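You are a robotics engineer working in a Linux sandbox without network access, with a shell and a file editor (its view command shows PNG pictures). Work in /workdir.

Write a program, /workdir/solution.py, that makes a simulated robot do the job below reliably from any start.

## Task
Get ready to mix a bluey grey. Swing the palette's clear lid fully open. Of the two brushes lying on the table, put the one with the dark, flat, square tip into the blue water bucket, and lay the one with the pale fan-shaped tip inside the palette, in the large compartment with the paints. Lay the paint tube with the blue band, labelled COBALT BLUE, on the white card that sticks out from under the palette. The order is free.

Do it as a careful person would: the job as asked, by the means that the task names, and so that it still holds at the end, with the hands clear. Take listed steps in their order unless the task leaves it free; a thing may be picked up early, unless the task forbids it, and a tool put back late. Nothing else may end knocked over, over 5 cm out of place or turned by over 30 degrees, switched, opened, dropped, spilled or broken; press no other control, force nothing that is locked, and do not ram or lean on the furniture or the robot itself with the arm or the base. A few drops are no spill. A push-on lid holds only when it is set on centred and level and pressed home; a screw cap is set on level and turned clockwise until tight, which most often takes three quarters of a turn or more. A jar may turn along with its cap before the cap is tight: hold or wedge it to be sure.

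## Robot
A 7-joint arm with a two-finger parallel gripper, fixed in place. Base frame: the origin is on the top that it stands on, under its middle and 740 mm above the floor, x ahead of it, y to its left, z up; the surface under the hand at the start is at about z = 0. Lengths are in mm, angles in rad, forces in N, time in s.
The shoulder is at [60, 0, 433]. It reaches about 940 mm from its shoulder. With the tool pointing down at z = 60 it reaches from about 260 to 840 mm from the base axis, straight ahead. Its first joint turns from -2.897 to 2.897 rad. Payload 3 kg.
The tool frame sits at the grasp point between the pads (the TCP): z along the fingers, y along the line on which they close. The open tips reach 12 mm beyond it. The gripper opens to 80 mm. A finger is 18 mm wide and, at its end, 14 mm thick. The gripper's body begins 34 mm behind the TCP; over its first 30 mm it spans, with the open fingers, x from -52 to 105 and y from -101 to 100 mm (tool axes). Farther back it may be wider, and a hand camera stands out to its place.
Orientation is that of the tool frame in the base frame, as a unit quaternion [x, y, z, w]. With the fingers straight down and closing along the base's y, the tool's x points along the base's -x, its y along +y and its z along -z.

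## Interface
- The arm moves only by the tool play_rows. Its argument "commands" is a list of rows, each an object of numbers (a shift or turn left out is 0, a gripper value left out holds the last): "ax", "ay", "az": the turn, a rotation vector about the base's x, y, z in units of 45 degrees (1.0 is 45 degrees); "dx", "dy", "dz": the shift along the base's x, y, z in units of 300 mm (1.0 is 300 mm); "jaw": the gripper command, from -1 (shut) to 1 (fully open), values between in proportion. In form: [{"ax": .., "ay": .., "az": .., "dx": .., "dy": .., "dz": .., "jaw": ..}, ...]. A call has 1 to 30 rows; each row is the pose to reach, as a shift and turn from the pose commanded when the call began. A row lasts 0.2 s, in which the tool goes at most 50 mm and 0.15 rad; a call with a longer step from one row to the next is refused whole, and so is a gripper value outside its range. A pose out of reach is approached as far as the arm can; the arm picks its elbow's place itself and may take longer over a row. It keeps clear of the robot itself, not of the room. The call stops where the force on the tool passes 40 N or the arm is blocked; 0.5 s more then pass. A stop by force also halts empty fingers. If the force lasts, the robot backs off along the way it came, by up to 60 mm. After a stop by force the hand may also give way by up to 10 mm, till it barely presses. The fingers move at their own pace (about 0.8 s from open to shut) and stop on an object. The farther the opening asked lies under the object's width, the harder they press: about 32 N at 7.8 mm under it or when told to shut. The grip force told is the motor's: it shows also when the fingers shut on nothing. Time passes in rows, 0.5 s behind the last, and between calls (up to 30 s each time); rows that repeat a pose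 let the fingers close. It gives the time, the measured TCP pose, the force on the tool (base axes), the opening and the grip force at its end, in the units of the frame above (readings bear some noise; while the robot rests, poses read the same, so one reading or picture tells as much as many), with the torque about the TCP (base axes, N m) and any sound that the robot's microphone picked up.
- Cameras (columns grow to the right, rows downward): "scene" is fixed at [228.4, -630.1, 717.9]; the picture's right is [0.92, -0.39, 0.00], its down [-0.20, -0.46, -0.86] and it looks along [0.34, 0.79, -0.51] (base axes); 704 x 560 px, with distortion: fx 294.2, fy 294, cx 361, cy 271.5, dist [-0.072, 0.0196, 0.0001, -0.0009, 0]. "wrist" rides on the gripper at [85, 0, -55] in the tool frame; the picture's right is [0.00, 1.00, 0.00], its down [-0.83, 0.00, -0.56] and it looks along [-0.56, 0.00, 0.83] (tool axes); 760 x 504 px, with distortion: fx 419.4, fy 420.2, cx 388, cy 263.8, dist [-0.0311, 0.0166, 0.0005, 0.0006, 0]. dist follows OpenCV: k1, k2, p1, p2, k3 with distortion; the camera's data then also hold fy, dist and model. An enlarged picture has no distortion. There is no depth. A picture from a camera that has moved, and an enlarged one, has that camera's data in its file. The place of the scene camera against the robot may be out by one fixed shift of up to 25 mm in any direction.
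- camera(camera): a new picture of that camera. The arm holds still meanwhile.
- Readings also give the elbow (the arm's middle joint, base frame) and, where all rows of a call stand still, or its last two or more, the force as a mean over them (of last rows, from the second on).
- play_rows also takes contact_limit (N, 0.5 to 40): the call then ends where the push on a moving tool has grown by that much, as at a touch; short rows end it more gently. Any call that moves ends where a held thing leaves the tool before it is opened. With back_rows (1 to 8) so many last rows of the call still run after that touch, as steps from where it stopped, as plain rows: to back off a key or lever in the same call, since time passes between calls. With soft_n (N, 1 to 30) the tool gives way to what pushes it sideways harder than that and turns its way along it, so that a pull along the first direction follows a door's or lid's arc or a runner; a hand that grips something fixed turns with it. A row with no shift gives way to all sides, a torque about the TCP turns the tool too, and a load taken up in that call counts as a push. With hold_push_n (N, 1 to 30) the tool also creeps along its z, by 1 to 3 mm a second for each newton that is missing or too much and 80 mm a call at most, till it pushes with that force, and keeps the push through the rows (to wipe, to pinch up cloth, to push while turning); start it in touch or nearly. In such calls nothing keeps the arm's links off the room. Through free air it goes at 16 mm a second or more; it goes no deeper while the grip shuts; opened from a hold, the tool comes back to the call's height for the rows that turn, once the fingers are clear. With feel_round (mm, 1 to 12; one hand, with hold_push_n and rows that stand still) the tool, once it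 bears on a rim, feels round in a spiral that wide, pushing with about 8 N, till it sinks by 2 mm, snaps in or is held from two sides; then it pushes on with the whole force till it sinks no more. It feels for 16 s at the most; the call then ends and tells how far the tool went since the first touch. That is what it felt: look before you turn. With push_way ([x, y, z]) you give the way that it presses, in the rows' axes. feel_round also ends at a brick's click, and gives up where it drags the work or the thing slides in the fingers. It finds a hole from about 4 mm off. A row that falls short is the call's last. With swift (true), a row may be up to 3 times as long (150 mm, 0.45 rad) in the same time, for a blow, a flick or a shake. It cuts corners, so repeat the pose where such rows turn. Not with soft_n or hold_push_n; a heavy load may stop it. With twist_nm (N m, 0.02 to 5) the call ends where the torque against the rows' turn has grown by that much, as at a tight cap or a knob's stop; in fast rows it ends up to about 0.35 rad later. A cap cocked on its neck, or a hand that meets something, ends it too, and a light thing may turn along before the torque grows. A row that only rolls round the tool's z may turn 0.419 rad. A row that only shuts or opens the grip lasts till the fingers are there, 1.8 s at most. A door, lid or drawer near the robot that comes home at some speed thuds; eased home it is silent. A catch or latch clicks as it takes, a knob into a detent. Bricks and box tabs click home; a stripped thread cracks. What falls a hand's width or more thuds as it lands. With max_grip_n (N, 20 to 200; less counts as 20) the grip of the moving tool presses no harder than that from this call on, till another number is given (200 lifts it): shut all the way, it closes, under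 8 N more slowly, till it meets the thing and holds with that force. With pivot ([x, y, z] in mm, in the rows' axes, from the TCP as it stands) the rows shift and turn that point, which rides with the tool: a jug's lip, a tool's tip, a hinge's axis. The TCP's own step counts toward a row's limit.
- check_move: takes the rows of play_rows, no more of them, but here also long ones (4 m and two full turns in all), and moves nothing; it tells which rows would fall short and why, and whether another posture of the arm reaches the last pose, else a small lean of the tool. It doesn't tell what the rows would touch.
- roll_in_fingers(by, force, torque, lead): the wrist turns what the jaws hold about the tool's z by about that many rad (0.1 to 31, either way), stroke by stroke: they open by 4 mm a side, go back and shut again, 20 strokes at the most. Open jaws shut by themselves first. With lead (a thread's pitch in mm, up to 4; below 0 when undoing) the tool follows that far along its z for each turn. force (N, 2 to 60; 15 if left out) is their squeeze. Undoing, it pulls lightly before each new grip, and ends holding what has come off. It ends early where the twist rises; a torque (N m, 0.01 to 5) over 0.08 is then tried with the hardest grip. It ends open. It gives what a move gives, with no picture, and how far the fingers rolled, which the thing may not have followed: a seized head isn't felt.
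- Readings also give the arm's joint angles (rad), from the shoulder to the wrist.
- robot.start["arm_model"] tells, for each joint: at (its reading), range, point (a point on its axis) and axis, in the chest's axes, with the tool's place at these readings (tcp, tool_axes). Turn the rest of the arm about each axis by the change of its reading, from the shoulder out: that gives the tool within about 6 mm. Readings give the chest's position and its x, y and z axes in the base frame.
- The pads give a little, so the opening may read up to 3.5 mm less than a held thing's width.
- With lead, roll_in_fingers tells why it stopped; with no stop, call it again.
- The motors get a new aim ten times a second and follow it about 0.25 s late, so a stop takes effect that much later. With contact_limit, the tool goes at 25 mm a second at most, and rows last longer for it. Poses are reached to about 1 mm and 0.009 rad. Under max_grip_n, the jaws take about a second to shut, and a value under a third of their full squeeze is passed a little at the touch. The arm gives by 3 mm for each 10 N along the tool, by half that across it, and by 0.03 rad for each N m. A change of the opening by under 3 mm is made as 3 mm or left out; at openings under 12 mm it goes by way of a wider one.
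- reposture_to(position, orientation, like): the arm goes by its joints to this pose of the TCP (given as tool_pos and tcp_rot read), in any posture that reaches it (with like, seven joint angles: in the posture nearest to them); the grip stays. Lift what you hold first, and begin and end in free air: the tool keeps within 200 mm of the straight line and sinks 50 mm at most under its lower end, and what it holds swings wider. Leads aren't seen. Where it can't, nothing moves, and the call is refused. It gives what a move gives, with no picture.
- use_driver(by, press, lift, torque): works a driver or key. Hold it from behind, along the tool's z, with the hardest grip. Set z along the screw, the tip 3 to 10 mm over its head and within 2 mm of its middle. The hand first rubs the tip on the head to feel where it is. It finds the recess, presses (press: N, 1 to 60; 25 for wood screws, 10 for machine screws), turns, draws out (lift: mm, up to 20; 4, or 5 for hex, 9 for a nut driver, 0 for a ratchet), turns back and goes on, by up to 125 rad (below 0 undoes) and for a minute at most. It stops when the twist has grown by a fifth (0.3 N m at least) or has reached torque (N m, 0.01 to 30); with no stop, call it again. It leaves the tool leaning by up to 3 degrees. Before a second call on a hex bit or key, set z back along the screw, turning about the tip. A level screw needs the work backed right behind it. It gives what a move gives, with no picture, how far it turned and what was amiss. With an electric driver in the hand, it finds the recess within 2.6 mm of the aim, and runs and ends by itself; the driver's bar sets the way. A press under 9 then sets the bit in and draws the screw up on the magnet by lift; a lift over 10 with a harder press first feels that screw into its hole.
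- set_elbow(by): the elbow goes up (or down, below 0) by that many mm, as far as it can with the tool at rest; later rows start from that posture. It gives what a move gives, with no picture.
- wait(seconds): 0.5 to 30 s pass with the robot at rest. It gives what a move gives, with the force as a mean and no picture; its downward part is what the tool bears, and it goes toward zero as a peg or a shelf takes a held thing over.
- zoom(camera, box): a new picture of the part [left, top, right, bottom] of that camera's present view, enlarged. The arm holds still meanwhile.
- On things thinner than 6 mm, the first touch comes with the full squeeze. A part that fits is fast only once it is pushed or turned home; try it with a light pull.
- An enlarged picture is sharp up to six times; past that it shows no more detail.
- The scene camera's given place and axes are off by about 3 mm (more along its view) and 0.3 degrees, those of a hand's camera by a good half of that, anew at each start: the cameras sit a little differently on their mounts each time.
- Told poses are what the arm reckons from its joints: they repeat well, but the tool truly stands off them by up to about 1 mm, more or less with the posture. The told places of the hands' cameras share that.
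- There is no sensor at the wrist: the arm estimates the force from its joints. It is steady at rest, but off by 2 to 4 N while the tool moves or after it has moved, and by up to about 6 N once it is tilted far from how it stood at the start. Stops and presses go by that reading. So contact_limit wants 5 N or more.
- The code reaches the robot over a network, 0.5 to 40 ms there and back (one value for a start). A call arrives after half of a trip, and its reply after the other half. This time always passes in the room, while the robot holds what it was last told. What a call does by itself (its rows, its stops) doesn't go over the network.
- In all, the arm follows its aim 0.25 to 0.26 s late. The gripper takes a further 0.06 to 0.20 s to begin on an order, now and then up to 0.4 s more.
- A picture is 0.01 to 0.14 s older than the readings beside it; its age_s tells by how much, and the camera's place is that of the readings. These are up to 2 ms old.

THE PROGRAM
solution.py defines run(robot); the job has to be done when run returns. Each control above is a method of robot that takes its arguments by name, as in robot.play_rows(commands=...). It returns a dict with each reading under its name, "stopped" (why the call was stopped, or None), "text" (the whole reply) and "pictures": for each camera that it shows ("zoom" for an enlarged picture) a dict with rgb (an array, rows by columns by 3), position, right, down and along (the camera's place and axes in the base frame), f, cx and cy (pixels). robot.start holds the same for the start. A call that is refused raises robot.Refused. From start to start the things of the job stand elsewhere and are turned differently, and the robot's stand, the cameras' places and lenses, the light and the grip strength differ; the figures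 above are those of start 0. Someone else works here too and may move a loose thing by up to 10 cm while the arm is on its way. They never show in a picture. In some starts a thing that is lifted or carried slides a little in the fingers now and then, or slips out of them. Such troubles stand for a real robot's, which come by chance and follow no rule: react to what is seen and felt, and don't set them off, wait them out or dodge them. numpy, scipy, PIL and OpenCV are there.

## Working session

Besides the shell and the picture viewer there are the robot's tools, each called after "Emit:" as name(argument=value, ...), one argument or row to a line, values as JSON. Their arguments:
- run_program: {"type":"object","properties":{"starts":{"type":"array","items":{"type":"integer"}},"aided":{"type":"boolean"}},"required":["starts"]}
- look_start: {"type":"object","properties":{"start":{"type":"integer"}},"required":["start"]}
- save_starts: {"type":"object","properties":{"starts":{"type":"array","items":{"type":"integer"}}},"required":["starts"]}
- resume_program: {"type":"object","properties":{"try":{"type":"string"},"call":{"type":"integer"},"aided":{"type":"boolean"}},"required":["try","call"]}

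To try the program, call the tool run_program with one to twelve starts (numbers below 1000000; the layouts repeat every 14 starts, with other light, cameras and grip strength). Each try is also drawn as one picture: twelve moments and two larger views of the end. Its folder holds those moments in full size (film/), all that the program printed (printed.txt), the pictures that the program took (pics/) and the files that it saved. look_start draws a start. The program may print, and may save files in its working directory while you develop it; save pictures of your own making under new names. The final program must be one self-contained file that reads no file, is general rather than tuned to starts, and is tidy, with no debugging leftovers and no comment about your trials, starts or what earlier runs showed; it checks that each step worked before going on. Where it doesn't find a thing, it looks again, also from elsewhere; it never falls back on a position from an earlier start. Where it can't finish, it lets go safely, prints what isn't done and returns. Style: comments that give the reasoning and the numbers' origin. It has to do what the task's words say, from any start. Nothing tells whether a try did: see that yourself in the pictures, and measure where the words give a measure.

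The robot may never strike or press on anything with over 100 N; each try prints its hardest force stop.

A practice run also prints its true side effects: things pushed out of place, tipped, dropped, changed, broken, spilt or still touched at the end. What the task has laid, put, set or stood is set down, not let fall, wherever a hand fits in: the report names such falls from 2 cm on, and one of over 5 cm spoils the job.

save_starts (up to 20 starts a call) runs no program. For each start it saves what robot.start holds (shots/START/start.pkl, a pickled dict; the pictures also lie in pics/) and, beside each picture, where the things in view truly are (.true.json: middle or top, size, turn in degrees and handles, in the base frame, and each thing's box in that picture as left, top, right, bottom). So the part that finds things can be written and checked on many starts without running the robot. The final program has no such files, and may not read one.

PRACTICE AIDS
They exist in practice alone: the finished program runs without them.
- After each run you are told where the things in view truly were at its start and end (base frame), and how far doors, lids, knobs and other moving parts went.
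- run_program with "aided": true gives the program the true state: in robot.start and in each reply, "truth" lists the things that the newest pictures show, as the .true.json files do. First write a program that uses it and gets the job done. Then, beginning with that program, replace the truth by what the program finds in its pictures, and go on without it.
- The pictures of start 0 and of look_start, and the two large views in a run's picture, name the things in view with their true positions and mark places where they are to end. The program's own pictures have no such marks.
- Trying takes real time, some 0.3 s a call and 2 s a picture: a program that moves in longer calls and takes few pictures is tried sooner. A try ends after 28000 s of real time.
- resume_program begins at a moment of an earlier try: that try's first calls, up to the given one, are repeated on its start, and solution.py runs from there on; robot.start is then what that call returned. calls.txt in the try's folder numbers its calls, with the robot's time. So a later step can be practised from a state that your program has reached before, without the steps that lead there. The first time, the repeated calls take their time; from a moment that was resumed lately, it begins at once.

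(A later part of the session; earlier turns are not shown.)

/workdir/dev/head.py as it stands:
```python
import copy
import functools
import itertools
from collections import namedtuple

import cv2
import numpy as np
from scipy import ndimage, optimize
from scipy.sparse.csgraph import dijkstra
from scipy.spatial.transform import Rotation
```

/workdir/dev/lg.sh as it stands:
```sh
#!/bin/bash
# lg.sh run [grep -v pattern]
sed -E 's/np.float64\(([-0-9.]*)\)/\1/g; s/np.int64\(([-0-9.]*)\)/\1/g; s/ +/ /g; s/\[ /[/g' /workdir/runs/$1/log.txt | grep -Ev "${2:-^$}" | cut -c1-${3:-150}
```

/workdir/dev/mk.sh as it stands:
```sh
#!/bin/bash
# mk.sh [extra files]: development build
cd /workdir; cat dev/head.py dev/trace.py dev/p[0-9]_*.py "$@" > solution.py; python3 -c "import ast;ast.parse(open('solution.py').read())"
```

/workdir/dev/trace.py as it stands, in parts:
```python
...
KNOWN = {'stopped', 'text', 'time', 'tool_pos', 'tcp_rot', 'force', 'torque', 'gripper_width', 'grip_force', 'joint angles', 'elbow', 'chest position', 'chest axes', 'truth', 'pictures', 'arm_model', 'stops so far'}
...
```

Emit:
run_program(
  starts=[7,8,9,10,12,13],
  aided=true,
)

```text
start 7: the program ran to its end; ended at 258 s after 180 calls; force stops 0; side effects: none; picture: runs/020_start7/film.png
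truly, at the start (base frame, mm): palette lid middle [587.0, -8.0, 197.0], turned to 0.3 degrees (shut 0.0, open 109.0); flat brush middle [453.0, -403.0, 5.0], turned 88.0 degrees; water bucket middle [846.0, -166.0, 93.0], turned -130.0 degrees; fan stippler brush middle [265.0, -165.0, 4.0], turned 31.0 degrees; palette top [588.0, -6.0, 158.0], turned -130.0 degrees; paint tube middle [230.0, 194.0, 8.0], turned -135.0 degrees; test board middle [560.0, 13.0, 151.0], turned -130.0 degrees
truly, at the end (base frame, mm): palette lid middle [705.0, 132.0, 265.0], turned to 109.0 degrees (shut 0.0, open 109.0); flat brush middle [915.0, -435.0, -285.0], turned 10.0 degrees; water bucket middle [846.0, -166.0, 93.0], turned -130.0 degrees; fan stippler brush middle [590.0, 5.0, 162.0], turned -40.0 degrees; palette top [589.0, -6.0, 158.0], turned -130.0 degrees; paint tube middle [429.0, 114.0, 161.0], turned 139.0 degrees; test board middle [560.0, 13.0, 151.0], turned -130.0 degrees; canvas middle [856.0, 73.0, 638.0], turned -130.0 degrees; easel frame middle [865.0, 96.0, 537.0], turned to 0.0 degrees (shut 0.0, open 7.0); palette middle [589.0, -6.0, 169.0], turned -130.0 degrees; tube cap middle [465.0, 155.0, 168.0], turned 139.0 degrees; rigger brush middle [684.0, -102.0, 174.0], turned 50.0 degrees; round brush middle [684.0, -87.0, 161.0], turned 50.0 degrees; detail brush middle [697.0, -103.0, 161.0], turned 50.0 degrees
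truly, parts that move: palette lid turns from 0 (shut) to 109 (open) degrees: 0.3 at the start, 0.3 to 109 on the way, 109 at the end; easel frame turns from 0 (shut) to 7 (open) degrees: 0 at the start, 0 to 0 on the way, 0 at the end; strut wing nut turns from 0 (shut) to 180 (open) degrees: 0 at the start, 0 to 0 on the way, 0 at the end; upper paint drawer slides from 0 (shut) to 155 (open) mm: 0 at the start, 0 to 0 on the way, 0 at the end; lower paint drawer slides from 0 (shut) to 155 (open) mm: 0 at the start, 0 to 0 on the way, 0 at the end; bucket handle turns from -36 (shut) to 100 (open) degrees: -36 at the start, -36 to -36 on the way, -36 at the end; water mister trigger turns from 0 (shut) to 20 (open) degrees: -0 at the start, -0 to -0 on the way, -0 at the end
Not done: putting the flat brush into the bucket, as it was not found.

start 8: the program ran to its end; ended at 258 s after 171 calls; force stops 0; side effects: none; picture: runs/020_start8/film.png
truly, at the start (base frame, mm): palette lid middle [622.0, -43.0, 197.0], turned to 0.3 degrees (shut 0.0, open 109.0); flat brush middle [649.0, -427.0, 5.0], turned -49.0 degrees; water bucket middle [819.0, -281.0, 93.0], turned 52.0 degrees; fan stippler brush middle [216.0, -254.0, 4.0], turned -50.0 degrees; palette top [624.0, -41.0, 158.0], turned -130.0 degrees; paint tube middle [265.0, 159.0, 8.0], turned -135.0 degrees; test board middle [595.0, -22.0, 151.0], turned -130.0 degrees
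truly, at the end (base frame, mm): palette lid middle [741.0, 97.0, 265.0], turned to 109.0 degrees (shut 0.0, open 109.0); flat brush middle [751.0, -293.0, 100.0], turned 24.0 degrees; water bucket middle [819.0, -281.0, 93.0], turned 52.0 degrees; fan stippler brush middle [626.0, -31.0, 162.0], turned -40.0 degrees; palette top [624.0, -41.0, 158.0], turned -130.0 degrees; paint tube middle [463.0, 76.0, 161.0], turned 137.0 degrees; test board middle [595.0, -22.0, 151.0], turned -130.0 degrees; canvas middle [892.0, 38.0, 638.0], turned -130.0 degrees; easel frame middle [900.0, 61.0, 537.0], turned to 0.0 degrees (shut 0.0, open 7.0); rigger brush middle [720.0, -138.0, 174.0], turned 50.0 degrees; detail brush middle [732.0, -138.0, 161.0], turned 50.0 degrees; round brush middle [720.0, -123.0, 161.0], turned 50.0 degrees; bucket handle middle [754.0, -229.0, 110.0], turned to -36.0 degrees (shut -36.0, open 100.0)
truly, parts that move: palette lid turns from 0 (shut) to 109 (open) degrees: 0.3 at the start, 0.3 to 109 on the way, 109 at the end; easel frame turns from 0 (shut) to 7 (open) degrees: 0 at the start, 0 to 0 on the way, 0 at the end; strut wing nut turns from 0 (shut) to 180 (open) degrees: 0 at the start, 0 to 0 on the way, 0 at the end; upper paint drawer slides from 0 (shut) to 155 (open) mm: 0 at the start, 0 to 0 on the way, 0 at the end; bucket handle turns from -36 (shut) to 100 (open) degrees: -36 at the start, -36 to -36 on the way, -36 at the end; lower paint drawer slides from 0 (shut) to 155 (open) mm: 0 at the start, 0 to 0 on the way, 0 at the end

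start 9: the program ran to its end; ended at 191 s after 120 calls; force stops 0; side effects: none; picture: runs/020_start9/film.png
truly, at the start (base frame, mm): palette lid middle [409.0, -471.0, 197.0], turned to 0.3 degrees (shut 0.0, open 109.0); flat brush middle [75.0, -511.0, 5.0], turned -136.0 degrees; water bucket middle [444.0, -782.0, 93.0], turned 177.0 degrees; fan stippler brush middle [66.0, -317.0, 4.0], turned -98.0 degrees; palette top [412.0, -470.0, 158.0], turned -175.0 degrees; paint tube middle [300.0, -75.0, 8.0], turned -180.0 degrees; test board middle [405.0, -437.0, 151.0], turned -175.0 degrees
truly, at the end (base frame, mm): palette lid middle [592.0, -456.0, 265.0], turned to 109.0 degrees (shut 0.0, open 109.0); flat brush middle [391.0, -744.0, 99.0], turned -43.0 degrees; water bucket middle [444.0, -782.0, 93.0], turned 177.0 degrees; fan stippler brush middle [419.0, -466.0, 162.0], turned -83.0 degrees; palette top [412.0, -470.0, 158.0], turned -175.0 degrees; paint tube middle [393.0, -272.0, 161.0], turned -86.0 degrees; test board middle [405.0, -437.0, 151.0], turned -175.0 degrees; canvas middle [657.0, -604.0, 638.0], turned -175.0 degrees; rigger brush middle [411.0, -606.0, 174.0], turned 5.0 degrees; easel frame middle [680.0, -594.0, 537.0], turned to 0.0 degrees (shut 0.0, open 7.0); detail brush middle [420.0, -615.0, 161.0], turned 5.0 degrees; round brush middle [422.0, -596.0, 161.0], turned 5.0 degrees
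truly, parts that move: palette lid turns from 0 (shut) to 109 (open) degrees: 0.3 at the start, 0.3 to 109 on the way, 109 at the end; easel frame turns from 0 (shut) to 7 (open) degrees: 0 at the start, 0 to 0 on the way, 0 at the end; upper paint drawer slides from 0 (shut) to 155 (open) mm: 0 at the start, 0 to 0 on the way, 0 at the end; lower paint drawer slides from 0 (shut) to 155 (open) mm: 0 at the start, 0 to 0 on the way, 0 at the end; bucket handle turns from -36 (shut) to 100 (open) degrees: -36 at the start, -36 to -36 on the way, -36 at the end

start 10: the program ran to its end; ended at 178 s after 115 calls; force stops 0; side effects: none; picture: runs/020_start10/film.png
truly, at the start (base frame, mm): palette lid middle [409.0, -571.0, 197.0], turned to 0.3 degrees (shut 0.0, open 109.0); flat brush middle [90.0, -623.0, 5.0], turned -41.0 degrees; water bucket middle [481.0, -866.0, 93.0], turned -175.0 degrees; fan stippler brush middle [73.0, -281.0, 4.0], turned 152.0 degrees; palette top [412.0, -571.0, 158.0], turned -175.0 degrees; paint tube middle [300.0, -176.0, 8.0], turned -180.0 degrees; test board middle [405.0, -537.0, 151.0], turned -175.0 degrees
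truly, at the end (base frame, mm): palette lid middle [591.0, -556.0, 265.0], turned to 109.0 degrees (shut 0.0, open 109.0); water bucket middle [481.0, -866.0, 93.0], turned -175.0 degrees; fan stippler brush middle [422.0, -564.0, 162.0], turned -85.0 degrees; palette top [412.0, -570.0, 158.0], turned -175.0 degrees; paint tube middle [385.0, -375.0, 161.0], turned 93.0 degrees; test board middle [405.0, -537.0, 151.0], turned -175.0 degrees; canvas middle [657.0, -704.0, 638.0], turned -175.0 degrees; easel frame middle [679.0, -694.0, 537.0], turned to 0.0 degrees (shut 0.0, open 7.0); rigger brush middle [411.0, -706.0, 174.0], turned 5.0 degrees; round brush middle [422.0, -696.0, 161.0], turned 5.0 degrees; detail brush middle [419.0, -716.0, 161.0], turned 5.0 degrees; palette middle [412.0, -570.0, 169.0], turned -175.0 degrees
truly, parts that move: palette lid turns from 0 (shut) to 109 (open) degrees: 0.3 at the start, 0.3 to 109 on the way, 109 at the end; easel frame turns from 0 (shut) to 7 (open) degrees: 0 at the start, 0 to 0 on the way, 0 at the end; upper paint drawer slides from 0 (shut) to 155 (open) mm: 0 at the start, 0 to 0 on the way, 0 at the end; lower paint drawer slides from 0 (shut) to 155 (open) mm: 0 at the start, 0 to 0 on the way, 0 at the end; bucket handle turns from -36 (shut) to 100 (open) degrees: -36 at the start, -36 to -36 on the way, -36 at the end

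start 12: the program ran to its end; ended at 243 s after 160 calls; force stops 0; side effects: none; picture: runs/020_start12/film.png
truly, at the start (base frame, mm): palette lid middle [622.0, -43.0, 197.0], turned to 0.3 degrees (shut 0.0, open 109.0); flat brush middle [503.0, -221.0, 5.0], turned -52.0 degrees; water bucket middle [891.0, -215.0, 93.0], turned -46.0 degrees; fan stippler brush middle [356.0, -302.0, 4.0], turned -150.0 degrees; palette top [624.0, -41.0, 158.0], turned -130.0 degrees; paint tube middle [265.0, 159.0, 8.0], turned -135.0 degrees; test board middle [595.0, -22.0, 151.0], turned -130.0 degrees; palette middle [624.0, -41.0, 169.0], turned -130.0 degrees; canvas middle [892.0, 38.0, 638.0], turned -130.0 degrees; easel frame middle [900.0, 61.0, 537.0], turned to 0.0 degrees (shut 0.0, open 7.0)
truly, at the end (base frame, mm): palette lid middle [741.0, 96.0, 265.0], turned to 109.0 degrees (shut 0.0, open 109.0); flat brush middle [832.0, -245.0, 99.0], turned 53.0 degrees; water bucket middle [891.0, -215.0, 93.0], turned -46.0 degrees; fan stippler brush middle [621.0, -31.0, 162.0], turned -38.0 degrees; palette top [624.0, -41.0, 158.0], turned -130.0 degrees; paint tube middle [462.0, 76.0, 161.0], turned 139.0 degrees; test board middle [595.0, -22.0, 151.0], turned -130.0 degrees; canvas middle [892.0, 38.0, 638.0], turned -130.0 degrees; easel frame middle [900.0, 61.0, 537.0], turned to 0.0 degrees (shut 0.0, open 7.0); rigger brush middle [720.0, -138.0, 174.0], turned 50.0 degrees; detail brush middle [732.0, -138.0, 161.0], turned 50.0 degrees; round brush middle [720.0, -123.0, 161.0], turned 50.0 degrees
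truly, parts that move: palette lid turns from 0 (shut) to 109 (open) degrees: 0.3 at the start, 0.3 to 109 on the way, 109 at the end; easel frame turns from 0 (shut) to 7 (open) degrees: 0 at the start, 0 to 0 on the way, 0 at the end; upper paint drawer slides from 0 (shut) to 155 (open) mm: 0 at the start, 0 to 0 on the way, 0 at the end; lower paint drawer slides from 0 (shut) to 155 (open) mm: 0 at the start, 0 to 0 on the way, 0 at the end; bucket handle turns from -36 (shut) to 100 (open) degrees: -36 at the start, -36 to -36 on the way, -36 at the end

start 13: the program crashed; ended at 110 s after 71 calls; force stops 0; side effects: none; picture: runs/020_start13/film.png
truly, at the start (base frame, mm): palette lid middle [421.0, 409.0, 197.0], turned to 0.3 degrees (shut 0.0, open 109.0); flat brush middle [423.0, 173.0, 5.0], turned 15.0 degrees; water bucket middle [727.0, 518.0, 93.0], turned -3.0 degrees; fan stippler brush middle [279.0, 24.0, 4.0], turned -176.0 degrees; palette top [420.0, 412.0, 158.0], turned -85.0 degrees; paint tube middle [25.0, 300.0, 8.0], turned -90.0 degrees; test board middle [387.0, 405.0, 151.0], turned -85.0 degrees
truly, at the end (base frame, mm): palette lid middle [406.0, 592.0, 265.0], turned to 109.0 degrees (shut 0.0, open 109.0); flat brush middle [423.0, 173.0, 5.0], turned 15.0 degrees; water bucket middle [727.0, 518.0, 93.0], turned -3.0 degrees; fan stippler brush middle [279.0, 24.0, 4.0], turned -176.0 degrees; palette top [421.0, 412.0, 158.0], turned -85.0 degrees; paint tube middle [223.0, 380.0, 161.0], turned -177.0 degrees; test board middle [387.0, 405.0, 151.0], turned -85.0 degrees; lower paint drawer middle [390.0, 385.0, 29.0], slid to 0.0 (shut 0.0, open 155.0); tube cap middle [221.0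, 435.0, 168.0], turned -177.0 degrees; palette middle [421.0, 412.0, 169.0], turned -85.0 degrees; paint chest middle [388.0, 417.0, 74.0], turned -85.0 degrees
truly, parts that move: palette lid turns from 0 (shut) to 109 (open) degrees: 0.3 at the start, 0.3 to 109 on the way, 109 at the end; easel frame turns from 0 (shut) to 7 (open) degrees: 0 at the start, 0 to 0 on the way, 0 at the end; upper paint drawer slides from 0 (shut) to 155 (open) mm: 0 at the start, 0 to 0 on the way, 0 at the end; bucket handle turns from -36 (shut) to 100 (open) degrees: -36 at the start, -36 to -36 on the way, -36 at the end; strut wing nut turns from 0 (shut) to 180 (open) degrees: 0 at the start, 0 to 0 on the way, 0 at the end; lower paint drawer slides from 0 (shut) to 155 (open) mm: 0 at the start, 0 to 0 on the way, 0 at the end; water mister trigger turns from 0 (shut) to 20 (open) degrees: -0 at the start, -0 to -0 on the way, -0 at the end
Traceback (most recent call last):
  File "solution.py", line 1925, in run
    trouble = job.attempt(step)
  File "solution.py", line 1891, in attempt
    if step():
       ~~~~^^
  File "solution.py", line 1807, in lay_fan
    self.bring(self.fan, FAN_GRASPS, self.fan_plans, self.palette_moved)
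    ~~~~~~~~~~^^^^^^^^^^^^^^^^^^^^^^^^^^^^^^^^^^^^^^^^^^^^^^^^^^^^^^^^^^
  File "solution.py", line 1748, in bring
    handling.pick(thing, grasps[best.index], best)
    ~~~~~~~~~~~~~^^^^^^^^^^^^^^^^^^^^^^^^^^^^^^^^^
  File "solution.py", line 1460, in pick
    over = self.touch_down(tool, 3.5 * thin)
  File "solution.py", line 1447, in touch_down
    self.arm.glide([shifted(tool, -depth * UP)], step=3, contact_limit=TOUCH)
    ~~~~~~~~~~~~~~^^^^^^^^^^^^^^^^^^^^^^^^^^^^^^^^^^^^^^^^^^^^^^^^^^^^^^^^^^^
  File "solution.py", line 585, in glide
    stopped = self._take(self.robot.play_rows(
                         ~~~~~~~~~~~~~~~~~~~~^
Refused: row 1 steps farther than a row can; nothing moved
```

```bash
cd /workdir; F=' card |rough|dip gap| tray .* yaw'; echo == 7; dev/lg.sh 020_start7 "$F" 130 | awk '$1>120' | head -40; echo == 13; dev/lg.sh 020_start13 "$F" 130| tail -22; for i in 8 9 10 12; do echo == $i; dev/lg.sh 020_start$i "$F" 110 | grep -E 'SETB|LOST|REFUS|!|bring flat|drag|not found|no view|again'; done
```

```text
== 7
124.6 confirm 0.62 0.76 0.62 6 err [1 2 0] yaw 1 pitch 0/82
126.0 shut paint tube -0.6 26.7 16.2
142.2 lowered 0.2 err [1 1 -2] yaw -0 pitch 0/85
150.0 found paint tube 0.53 err [-1 2 3] yaw -5 pitch 6/82
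156.1 found fan brush 0.74 err [-1 -1 -1] yaw -0 pitch 1/0
156.1 bring fan brush (0, 2.67, 0.99)
168.8 confirm 0.54 0.7 0.54 0 err [-1 -1 0] yaw -0 pitch 0/0
170.0 shut fan brush -0.6 7.9 26.1
186.0 lowered -0.3 err [-1 2 1] yaw 0 pitch 0/7
194.1 found fan brush 0.71 err [1 2 -3] yaw -0 pitch 1/0
197.0 bucket 0.47 1.0 err [2 0 0] yaw 130 pitch 0/0
203.0 found flat brush 0.8 err [2 -1 -3] yaw -0 pitch 0/0
203.0 bring flat brush (0, 1.43, 1.62)
214.3 confirm 0.42 0.49 0.44 -18 err [2 -1 -1] yaw -0 pitch 0/0
215.5 shut flat brush -1.2 4.6 25.8
224.4 ! the held thing left the tool; the commanded pose is now the {'heard': 'thud, thud, thud'} [695.6, -387.5, 395.8] [1.2, 2.4
224.4 MOVE flat br [637 -397 326] -> [917 -464 -279] -3.0 99
224.4 SETBACK dip_flat it slipped out of the fingers
226.2 MOVE flat br [917 -464 -279] -> [915 -435 -285] 10.0 0
227.8 bucket 0.44 1.0 err [3 -1 0] yaw 130 pitch 0/0
232.4 not found flat brush [(True, array([584., 11., 5.]), 0.17), (True, array([694., -134., 67.]), 0.06), (False, array([713., -6
239.5 no view [919. -54. 0.] the camera can't get there
258.1 LOST dip_flat it was not found
== 13
9.1 calibrate [0.1 -1.9] [2.13 2.01]
9.1 lid (0, 0) 1.19
39.1 lid seen 110 0.62 1.0
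45.3 found paint tube 0.8 err [-1 1 -4] yaw 1 pitch -2/82
45.3 bring paint tube None
53.6 drag -0.12 [13. 268. 20.] [0.01 -0.57 -0.82] -1.2
56.9 MOVE paint t [25 300 8] -> [26 359 8] -93.0 82
62.0 found paint tube 0.78 err [-1 1 1] yaw 1 pitch -1/82
62.0 bring paint tube (0, 1.67, 1.52)
72.5 confirm 0.56 0.76 0.56 6 err [-1 1 0] yaw 1 pitch 0/82
74.7 shut paint tube 0.2 26.2 17.3
86.0 lowered 0.6 err [2 1 0] yaw 1 pitch 0/82
94.2 found paint tube 0.53 err [2 -1 -1] yaw -0 pitch 2/82
100.1 found fan brush 0.72 err [2 -2 1] yaw -0 pitch -0/0
100.1 bring fan brush (0, 2.99, 0.99)
108.2 ! {'out of reach, approached as far as the arm can': "row 2 (row 2: the arm would meet the robot's bod [270.2, 21.7, 117.0] 
109.0 ! {'out of reach, approached as far as the arm can': "row 1 (row 1: the arm would meet the robot's bod [270.2, 21.8, 117.0] 
109.9 ! {'out of reach, approached as far as the arm can': "row 2 (row 2: the arm would meet the robot's bod [270.2, 21.7, 117.0] 
== 8
42.5 not found paint tube [] err [430 -390 161] yaw 117 pitch 0/82
109.7 REFUSED [-1.54 0.52 0.73 2.58 1.98 -0.37 1.14] [-1.2 0.46 0.46 2.4 1.35 0.19 -0.1 ]
146.0 bring flat brush (0, 1.54, 1.62)
159.4 SETBACK dip_flat it no longer lay between the fingers
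173.4 bring flat brush None
185.2 drag 0.34 [706. -369. 20.] [0.46 0.34 -0.82] -1.2
200.4 bring flat brush (0, 1.68, 1.62)
228.6 bucket again 0.31 0.1 [-814. 427.]
237.2 bucket again 0.1 0.1 [0. -0.]
== 9
128.1 bring flat brush (0, 2.47, 2.44)
159.2 bucket again 0.37 0.1 [140. 938.]
170.6 bucket again 0.1 0.11 [-4. -3.]
== 10
126.2 bring flat brush (0, 1.68, 5.97)
153.4 bucket again 0.37 0.12 [377. 744.]
159.9 bucket again 0.12 0.1 [1. -1.]
== 12
120.7 bring flat brush None
157.7 bring flat brush (0, 1.76, 1.76)
177.9 ! stopped in row 6: the held thing left the tool; the commande {} [395.4, -177.6, 119.8] [0.0, 0.9, -1.0
177.9 SETBACK dip_flat it slipped out of the fingers
192.6 bring flat brush (0, 2.22, 1.71)
222.6 bucket again 0.3 0.35 [-7. -1.]
```

```bash
cd /workdir; F=' card |rough|dip gap| tray .* yaw'; dev/lg.sh 020_start7 "$F" 150 | awk '$1<124' | tail -22; grep -E '^(15[5-9]|16[0-2]) ' runs/020_start7/calls.txt | tr '\n' ';'; awk '$2>214 && $2<226' runs/020_start7/calls.txt| tr '\n' ';'; echo; tail -5 runs/020_start13/calls.txt; cat > tmp/x.py <<'E'

def run(robot):
    r=robot.start
    print(r['tool_pos'], r['joint angles'])
    for dz in (-20,-20):
        r=robot.play_rows(commands=[dict(dz=dz/300),dict(dz=2*dz/300)]); print(r['text'][:700]); print({k:v for k,v in r.items() if k not in KNOWN})
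    r=robot.check_move(commands=[dict(dz=-.2),dict(dz=.1)]); print(r)
    r=robot.check_move(commands=[dict(dz=.1)]); print(r)
    r=robot.play_rows(commands=[dict(dz=0.)]); print(r['text'][:400])
E
dev/mk.sh tmp/x.py
```

```text
7.3 lid (0, 0) 0.81
34.5 lid seen 109 0.63 1.0
41.8 found paint tube 0.8 err [0 2 -3] yaw 1 pitch -2/82
41.8 bring paint tube (33, 3.71, 1.5)
53.4 confirm 0.84 0.88 0.84 0 err [0 2 0] yaw 1 pitch 0/82
54.8 shut paint tube 0.1 28.1 16.7
57.7 ! stopped in row 6: the held thing left the tool; the commande {'heard': 'thud'} [232.0, 193.6, 123.8] [-1.4, -1.6, 1.5] 4.3
57.7 SETBACK lay_tube it slipped out of the fingers
63.2 found paint tube 0.74 err [0 1 -2] yaw 0 pitch 4/82
63.2 bring paint tube (0, 2.34, 1.66)
73.5 confirm 0.54 0.76 0.54 6 err [0 1 0] yaw 0 pitch 0/82
74.9 shut paint tube 0.2 26.7 15.8
78.0 ! stopped in row 6: the held thing left the tool; the commande {'heard': 'thud'} [260.1, 186.9, 125.3] [-0.2, -2.3, 1.0] 13.5
78.0 SETBACK lay_tube it slipped out of the fingers
87.7 found paint tube 0.76 err [0 1 -4] yaw 1 pitch 2/82
87.7 bring paint tube (1, 1.94, 1.94)
100.2 confirm 0.51 0.86 0.51 -6 err [0 1 0] yaw 1 pitch 0/82
101.8 shut paint tube -0.5 26.4 15.5
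104.7 ! stopped in row 4: the held thing left the tool; the commande {'heard': 'thud'} [287.4, 160.7, 82.3] [-1.3, -1.7, 1.2] 0.0
104.7 SETBACK lay_tube it slipped out of the fingers
114.0 found paint tube 0.78 err [1 2 -3] yaw 1 pitch -1/82
114.0 bring paint tube (2, 2.59, 1.49)
155 230.7 s reposture_to;156 230.7 s camera;157 232.4 s reposture_to;158 232.5 s camera;159 234.8 s reposture_to;160 234.8 s camera;161 235.3 s camera;162 237.4 s reposture_to;143 214.3 s play_rows;144 214.3 s camera;145 215.5 s play_rows;146 216.7 s play_rows;147 218.6 s play_rows;148 221.0 s reposture_to;149 223.2 s reposture_to;150 224.4 s reposture_to;
66 105.6 s reposture_to
67 107.3 s reposture_to
68 108.2 s play_rows
69 109.0 s play_rows
70 109.9 s play_rows
```

Emit:
resume_program(
  try="020_start13",
  call=67,
)

```text
start 13: the program ran to its end; ended at 110 s after 5 calls; force stops 0; side effects: none; picture: runs/021_start13/film.png
truly, at the start (base frame, mm): palette lid middle [421.0, 409.0, 197.0], turned to 0.3 degrees (shut 0.0, open 109.0); flat brush middle [423.0, 173.0, 5.0], turned 15.0 degrees; water bucket middle [727.0, 518.0, 93.0], turned -3.0 degrees; fan stippler brush middle [279.0, 24.0, 4.0], turned -176.0 degrees; palette top [420.0, 412.0, 158.0], turned -85.0 degrees; paint tube middle [25.0, 300.0, 8.0], turned -90.0 degrees; test board middle [387.0, 405.0, 151.0], turned -85.0 degrees
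truly, at the end (base frame, mm): palette lid middle [406.0, 592.0, 265.0], turned to 109.0 degrees (shut 0.0, open 109.0); flat brush middle [423.0, 173.0, 5.0], turned 15.0 degrees; water bucket middle [727.0, 518.0, 93.0], turned -3.0 degrees; fan stippler brush middle [279.0, 24.0, 4.0], turned -176.0 degrees; palette top [421.0, 412.0, 158.0], turned -85.0 degrees; paint tube middle [223.0, 380.0, 161.0], turned -177.0 degrees; test board middle [387.0, 405.0, 151.0], turned -85.0 degrees; lower paint drawer middle [390.0, 385.0, 29.0], slid to 0.0 (shut 0.0, open 155.0); tube cap middle [221.0, 435.0, 168.0], turned -177.0 degrees; palette middle [421.0, 412.0, 169.0], turned -85.0 degrees; paint chest middle [388.0, 417.0, 74.0], turned -85.0 degrees
truly, parts that move: palette lid turns from 0 (shut) to 109 (open) degrees: 0.3 at the start, 0.3 to 109 on the way, 109 at the end; easel frame turns from 0 (shut) to 7 (open) degrees: 0 at the start, 0 to 0 on the way, 0 at the end; upper paint drawer slides from 0 (shut) to 155 (open) mm: 0 at the start, 0 to 0 on the way, 0 at the end; lower paint drawer slides from 0 (shut) to 155 (open) mm: 0 at the start, 0 to 0 on the way, 0 at the end; bucket handle turns from -36 (shut) to 100 (open) degrees: -36 at the start, -36 to -36 on the way, -36 at the end; strut wing nut turns from 0 (shut) to 180 (open) degrees: 0 at the start, 0 to 0 on the way, 0 at the end; water mister trigger turns from 0 (shut) to 20 (open) degrees: -0 at the start, -0 to -0 on the way, -0 at the end
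[269.4, 21.1, 123.1] [0.99, 0.286, -0.447, 2.934, 1.97, 0.134, -1.48]
time: 108.0
tool_pos: [269.5, 21.2, 116.9]
tcp_rot: [-0.034, 0.999, 0.001, -0.001]
force: [1.3, 1.0, 0.8]
torque: [-0.03, -0.23, 0.18]
gripper_width: 30.0
grip_force: 0.0
joint angles: [0.998, 0.323, -0.454, 2.916, 2.012, 0.157, -1.518]
elbow: [183.0, 124.0, 708.8]
out of reach, approached as far as the arm can: row 1 (row 1: the arm would meet the robot's body; short by 14.0 mm and 0.0 rad)
joints allow a turn about the tool's z of: [0.0, 0.0]
chest position: [-0.0, -0.1, 433.0]
chest axes: [[1.0, 0.0, 0.0], [0.0, 1.0, 0.0], [0.0, 0.0, 1.0]]
{'out of reach, approached as far as the arm can': "row 1 (row 1: the arm would meet the robot's body; short by 14.0 mm and 0.0 rad)", "joints allow a turn about the tool's z of": [0.0, 0.0]}
time: 108.8
tool_pos: [269.5, 21.2, 116.9]
tcp_rot: [-0.034, 0.999, 0.001, -0.001]
force: [1.1, 1.1, 0.6]
torque: [-0.04, -0.25, 0.18]
gripper_width: 30.0
grip_force: 0.0
joint angles: [0.998, 0.323, -0.454, 2.916, 2.011, 0.157, -1.518]
elbow: [183.0, 124.0, 708.8]
out of reach, approached as far as the arm can: row 1 (row 1: the arm would meet the robot's body; short by 20.0 mm and 0.0 rad)
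joints allow a turn about the tool's z of: [0.0, 0.0]
chest position: [-0.0, -0.1, 433.0]
chest axes: [[1.0, 0.0, 0.0], [0.0, 1.0, 0.0], [0.0, 0.0, 1.0]]
{'out of reach, approached as far as the arm can': "row 1 (row 1: the arm would meet the robot's body; short by 20.0 mm and 0.0 rad)", "joints allow a turn about the tool's z of": [0.0, 0.0]}
{'stopped': None, 'text': "would fall short: row 1, 2 (row 1: the arm would meet the robot's body; short by 60.0 mm and 0.0 rad; another posture of the arm reaches the last pose)", 'would fall short': "row 1, 2 (row 1: the arm would meet the robot's body; short by 60.0 mm and 0.0 rad; another posture of the arm reaches the last pose)", 'pictures': {}}
{'stopped': None, 'text': 'every row is in reach', 'every row is in reach': '', 'pictures': {}}
time: 109.6
tool_pos: [269.5, 21.2, 116.9]
tcp_rot: [-0.034, 0.999, 0.001, -0.001]
force: [1.4, 1.4, 0.5]
mean force: [1.31, 1.13, 0.67]
torque: [-0.06, -0.23, 0.18]
gripper_width: 30.0
grip_force: 0.1
joint angles: [0.998, 0.323, -0.454, 2.916, 2.011, 0.157, -1.518]
elbow: [183.0, 124.0, 708.8]
joints allow a turn about the tool's z of: [0.0, 0.0]
chest position: [-0.0, -0.1, 433.0]
chest axes: [
```

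```bash
cd /workdir; ls; ls dev; cat dev/mk.sh; wc -l dev/*.py; cat dev/head.py dev/trace.py dev/p0*.py dev/p1*.py
```

```text
dev
pics
runs
shots
solution.py
start0
tmp
base.py
ed.py
head.py
kept.py
layouts.py
lg.sh
mk.sh
mont.py
off.py
p0_things.py
p1_geometry.py
p2_model.py
p3_room.py
p4_arm.py
p5_picture.py
p6_find.py
p7_survey.py
p8_handling.py
p9_job.py
pic.py
t_plan.py
t_starts.py
trace.py
vis.py
x1.py
x2.py
x3.py
x4.py
x5.py
y1.py
y2.py
#!/bin/bash
# mk.sh [extra files]: development build
cd /workdir; cat dev/head.py dev/trace.py dev/p[0-9]_*.py "$@" > solution.py; python3 -c "import ast;ast.parse(open('solution.py').read())"
    88 dev/base.py
     5 dev/ed.py
    11 dev/head.py
     9 dev/kept.py
     8 dev/layouts.py
    10 dev/mont.py
    37 dev/off.py
    29 dev/p0_things.py
    62 dev/p1_geometry.py
   125 dev/p2_model.py
   246 dev/p3_room.py
   138 dev/p4_arm.py
   208 dev/p5_picture.py
   171 dev/p6_find.py
   316 dev/p7_survey.py
   291 dev/p8_handling.py
   296 dev/p9_job.py
     7 dev/pic.py
    19 dev/t_plan.py
    26 dev/t_starts.py
    34 dev/trace.py
    40 dev/vis.py
    16 dev/x1.py
    22 dev/x2.py
    19 dev/x3.py
    29 dev/x4.py
    26 dev/x5.py
   112 dev/y1.py
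     5 dev/y2.py
  2405 total
import copy
import functools
import itertools
from collections import namedtuple

import cv2
import numpy as np
from scipy import ndimage, optimize
from scipy.sparse.csgraph import dijkstra
from scipy.spatial.transform import Rotation

import pickle, time  #DEV
KNOWN = {'stopped', 'text', 'time', 'tool_pos', 'tcp_rot', 'force', 'torque', 'gripper_width', 'grip_force', 'joint angles', 'elbow', 'chest position', 'chest axes', 'truth', 'pictures', 'arm_model', 'stops so far'}
LOG = open('log.txt', 'w'); SEEN = {}; TRUTH = {}; NOW = [0]; KEPT = []
def log(*a): print(NOW[0], *a, file=LOG, flush=True)
def note_truth(o):
    ts = [t for t in o.get('truth', []) if 'centre' in t]
    for t in ts:
        n = t['name']
        if n == 'paint tube':
            if 'white' not in SEEN and t['yaw'] in (143, 98, -172): SEEN['white'] = np.array(t['centre'])
            if 'white' in SEEN and np.linalg.norm(SEEN['white'] - t['centre']) < 25: continue
        TRUTH[n] = t
def trace(arm, o):
    NOW[0] = o['time']; note_truth(o)
    extra = {k: v for k, v in o.items() if k not in KNOWN and not k.startswith(('joints allow', 'mean force', 'stopped in'))}
    if (o['stopped'] and 'as much as was asked' not in o['stopped']) or extra:
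        log('!', (o['stopped'] or '')[:60], str(extra)[:100], o['tool_pos'], o['force'], o['gripper_width'])
    for n in ('flat brush', 'fan stippler brush', 'paint tube', 'palette', 'water bucket'):
        if n not in TRUTH: continue
        t = TRUTH[n]; c = np.array(t['centre'])
        if arm.load is not None and np.linalg.norm(c - o['tool_pos']) < 130 and 'pal' not in n and 'wat' not in n: SEEN[n] = c; continue
        if n in SEEN and np.linalg.norm(c - SEEN[n]) > (12 if 'brush' in n else 4):
            log('MOVE', n[:7], SEEN[n].astype(int), '->', c.astype(int), t.get('yaw'), t.get('tilt')); SEEN[n] = c
        SEEN.setdefault(n, c)
def keep(arm, reply, camera):
    note_truth(reply); shot = dict(reply['pictures'][camera]); shot.pop('rgb')
    KEPT.append(dict(time=NOW[0], camera=camera, shot=shot, truth=dict(TRUTH), reading={k: v for k, v in arm.reading.items() if k not in ('pictures', 'truth', 'text')}, held=arm.load is not None))
    pickle.dump(KEPT, open('kept.pkl', 'wb'))
def off(name, frame):
    n = {'fan brush': 'fan stippler brush', 'bucket': 'water bucket'}.get(name, name)
    if n not in TRUTH or frame is None: return ''
    t = TRUTH[n]; mid = {'paint tube': (23, 0, -4), 'palette': (0, 0, 169), 'water bucket': (0, 0, 93)}.get(n, (100, 0, 0))
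    yaw = t['yaw'] + 90 * (n == 'paint tube'); d = (np.degrees(bearing(frame[:3, 0])) - yaw + 180) % 360 - 180
    return f"err {(apply(frame, mid) - t['centre']).round().astype(int)} yaw {d:.0f} pitch {np.degrees(np.arcsin(frame[2, 0])):.0f}/{t['tilt']}"
# --------------------------------------------------------------------------------------
# The things' own measures (mm), taken from close pictures. The table is at z = 0.
# The frames of the card and of the palette's tray lie on the table under the tray's middle:
# x to the front (where the lid's tab is), y along the hinge towards the narrow compartment.
# --------------------------------------------------------------------------------------

CARD_Z = 153.0                                   # the card lies on a chest of drawers
CARD_X, CARD_Y = (-118.0, 127.0), (-226.5, 158.0)
TRAY_X, TRAY_Y, TRAY_RIM_Z = 107.0, 156.0, 186.0
TRAY_FLOOR_Z, PAINT_Z, DIVIDER_Y = 157.0, 166.0, 115.0
TABLE_FRONT, TABLE_END = 540.0, 410.0            # its edges in the card's x and y
PLATE = ((-192, 150), (-134, 220), (78, 100))    # the robot's mounting plate, in the base frame

HINGE = (-113.0, 0.0, 166.0)
LID_LENGTH, LID_HALF_WIDTH = 229.0, 163.0        # from the hinge to the front skirt
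LID_SKIRT, LID_TOP = 24.0, 38.0                  # over the hinge, with the lid shut
TAB_END, TAB_UNDERSIDE = 239.0, 26.0             # likewise from and over the hinge
LID_OPEN = np.radians(109)

BUCKET_HEIGHT, BUCKET_FLOOR_Z = 186.0, 5.0
BUCKET_FOOT, BUCKET_MOUTH, BUCKET_RIM = 76.0, 97.0, 108.0     # radii

# A brush's frame is at its handle's end, with x towards the bristles.
HANDLE, FERRULE, BRUSH = 146.0, 178.0, 200.0     # where each part ends
BRUSH_AXIS_Z = 4.0
# The tube's frame is in the middle of its blue band, with x towards the crimp.
TUBE_CAP, TUBE_CRIMP, TUBE_WIDTH, TUBE_AXIS_Z = -38.0, 76.0, 27.0, 12.0


# --------------------------------------------------------------------------------------
# Geometry. Poses are 4 x 4 matrices in the base frame; lengths are mm, angles rad.
# --------------------------------------------------------------------------------------

UP = np.array([0.0, 0.0, 1.0])
rad = np.radians


def unit(vector):
    vector = np.asarray(vector, float)
    return vector / np.linalg.norm(vector, axis=-1, keepdims=True)


def heading(angle):
    """The level unit vector at this angle from the x axis."""
    return np.array([np.cos(angle), np.sin(angle), 0.0])


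def bearing(vector):
    return np.arctan2(vector[1], vector[0])


def pose(position=(0, 0, 0), turn=(0, 0, 0)):
    """The pose with this origin, turned by this rotation vector."""
    result = np.eye(4)
    result[:3, :3] = cv2.Rodrigues(np.array(turn, float))[0]
    result[:3, 3] = position
    return result


def aimed(position, z, x):
    """The pose with this z axis whose x axis comes as near to the given one as it can."""
    z = unit(z)
    x = unit(np.asarray(x, float) - z * np.dot(x, z))
    result = np.eye(4)
    result[:3] = np.column_stack([x, np.cross(z, x), z, position])
    return result


def shifted(frame, by):
    result = np.array(frame)
    result[..., :3, 3] += by
    return result


def apply(frame, points):
    return np.asarray(points, float) @ frame[:3, :3].T + frame[:3, 3]


def turn_between(start, end):
    return Rotation.from_matrix(end[:3, :3] @ start[:3, :3].T).as_rotvec()


def interpolate(start, end, step, turn_step):
    """Evenly spaced poses on the straight way from start (left out) to end."""
    shift, turn = end[:3, 3] - start[:3, 3], turn_between(start, end)
    count = int(max(np.linalg.norm(shift) / step, np.linalg.norm(turn) / turn_step)) + 1
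    origin = shifted(start, -start[:3, 3])
    return [pose(start[:3, 3] + shift * part, turn * part) @ origin
            for part in np.arange(1, count + 1) / count]
```

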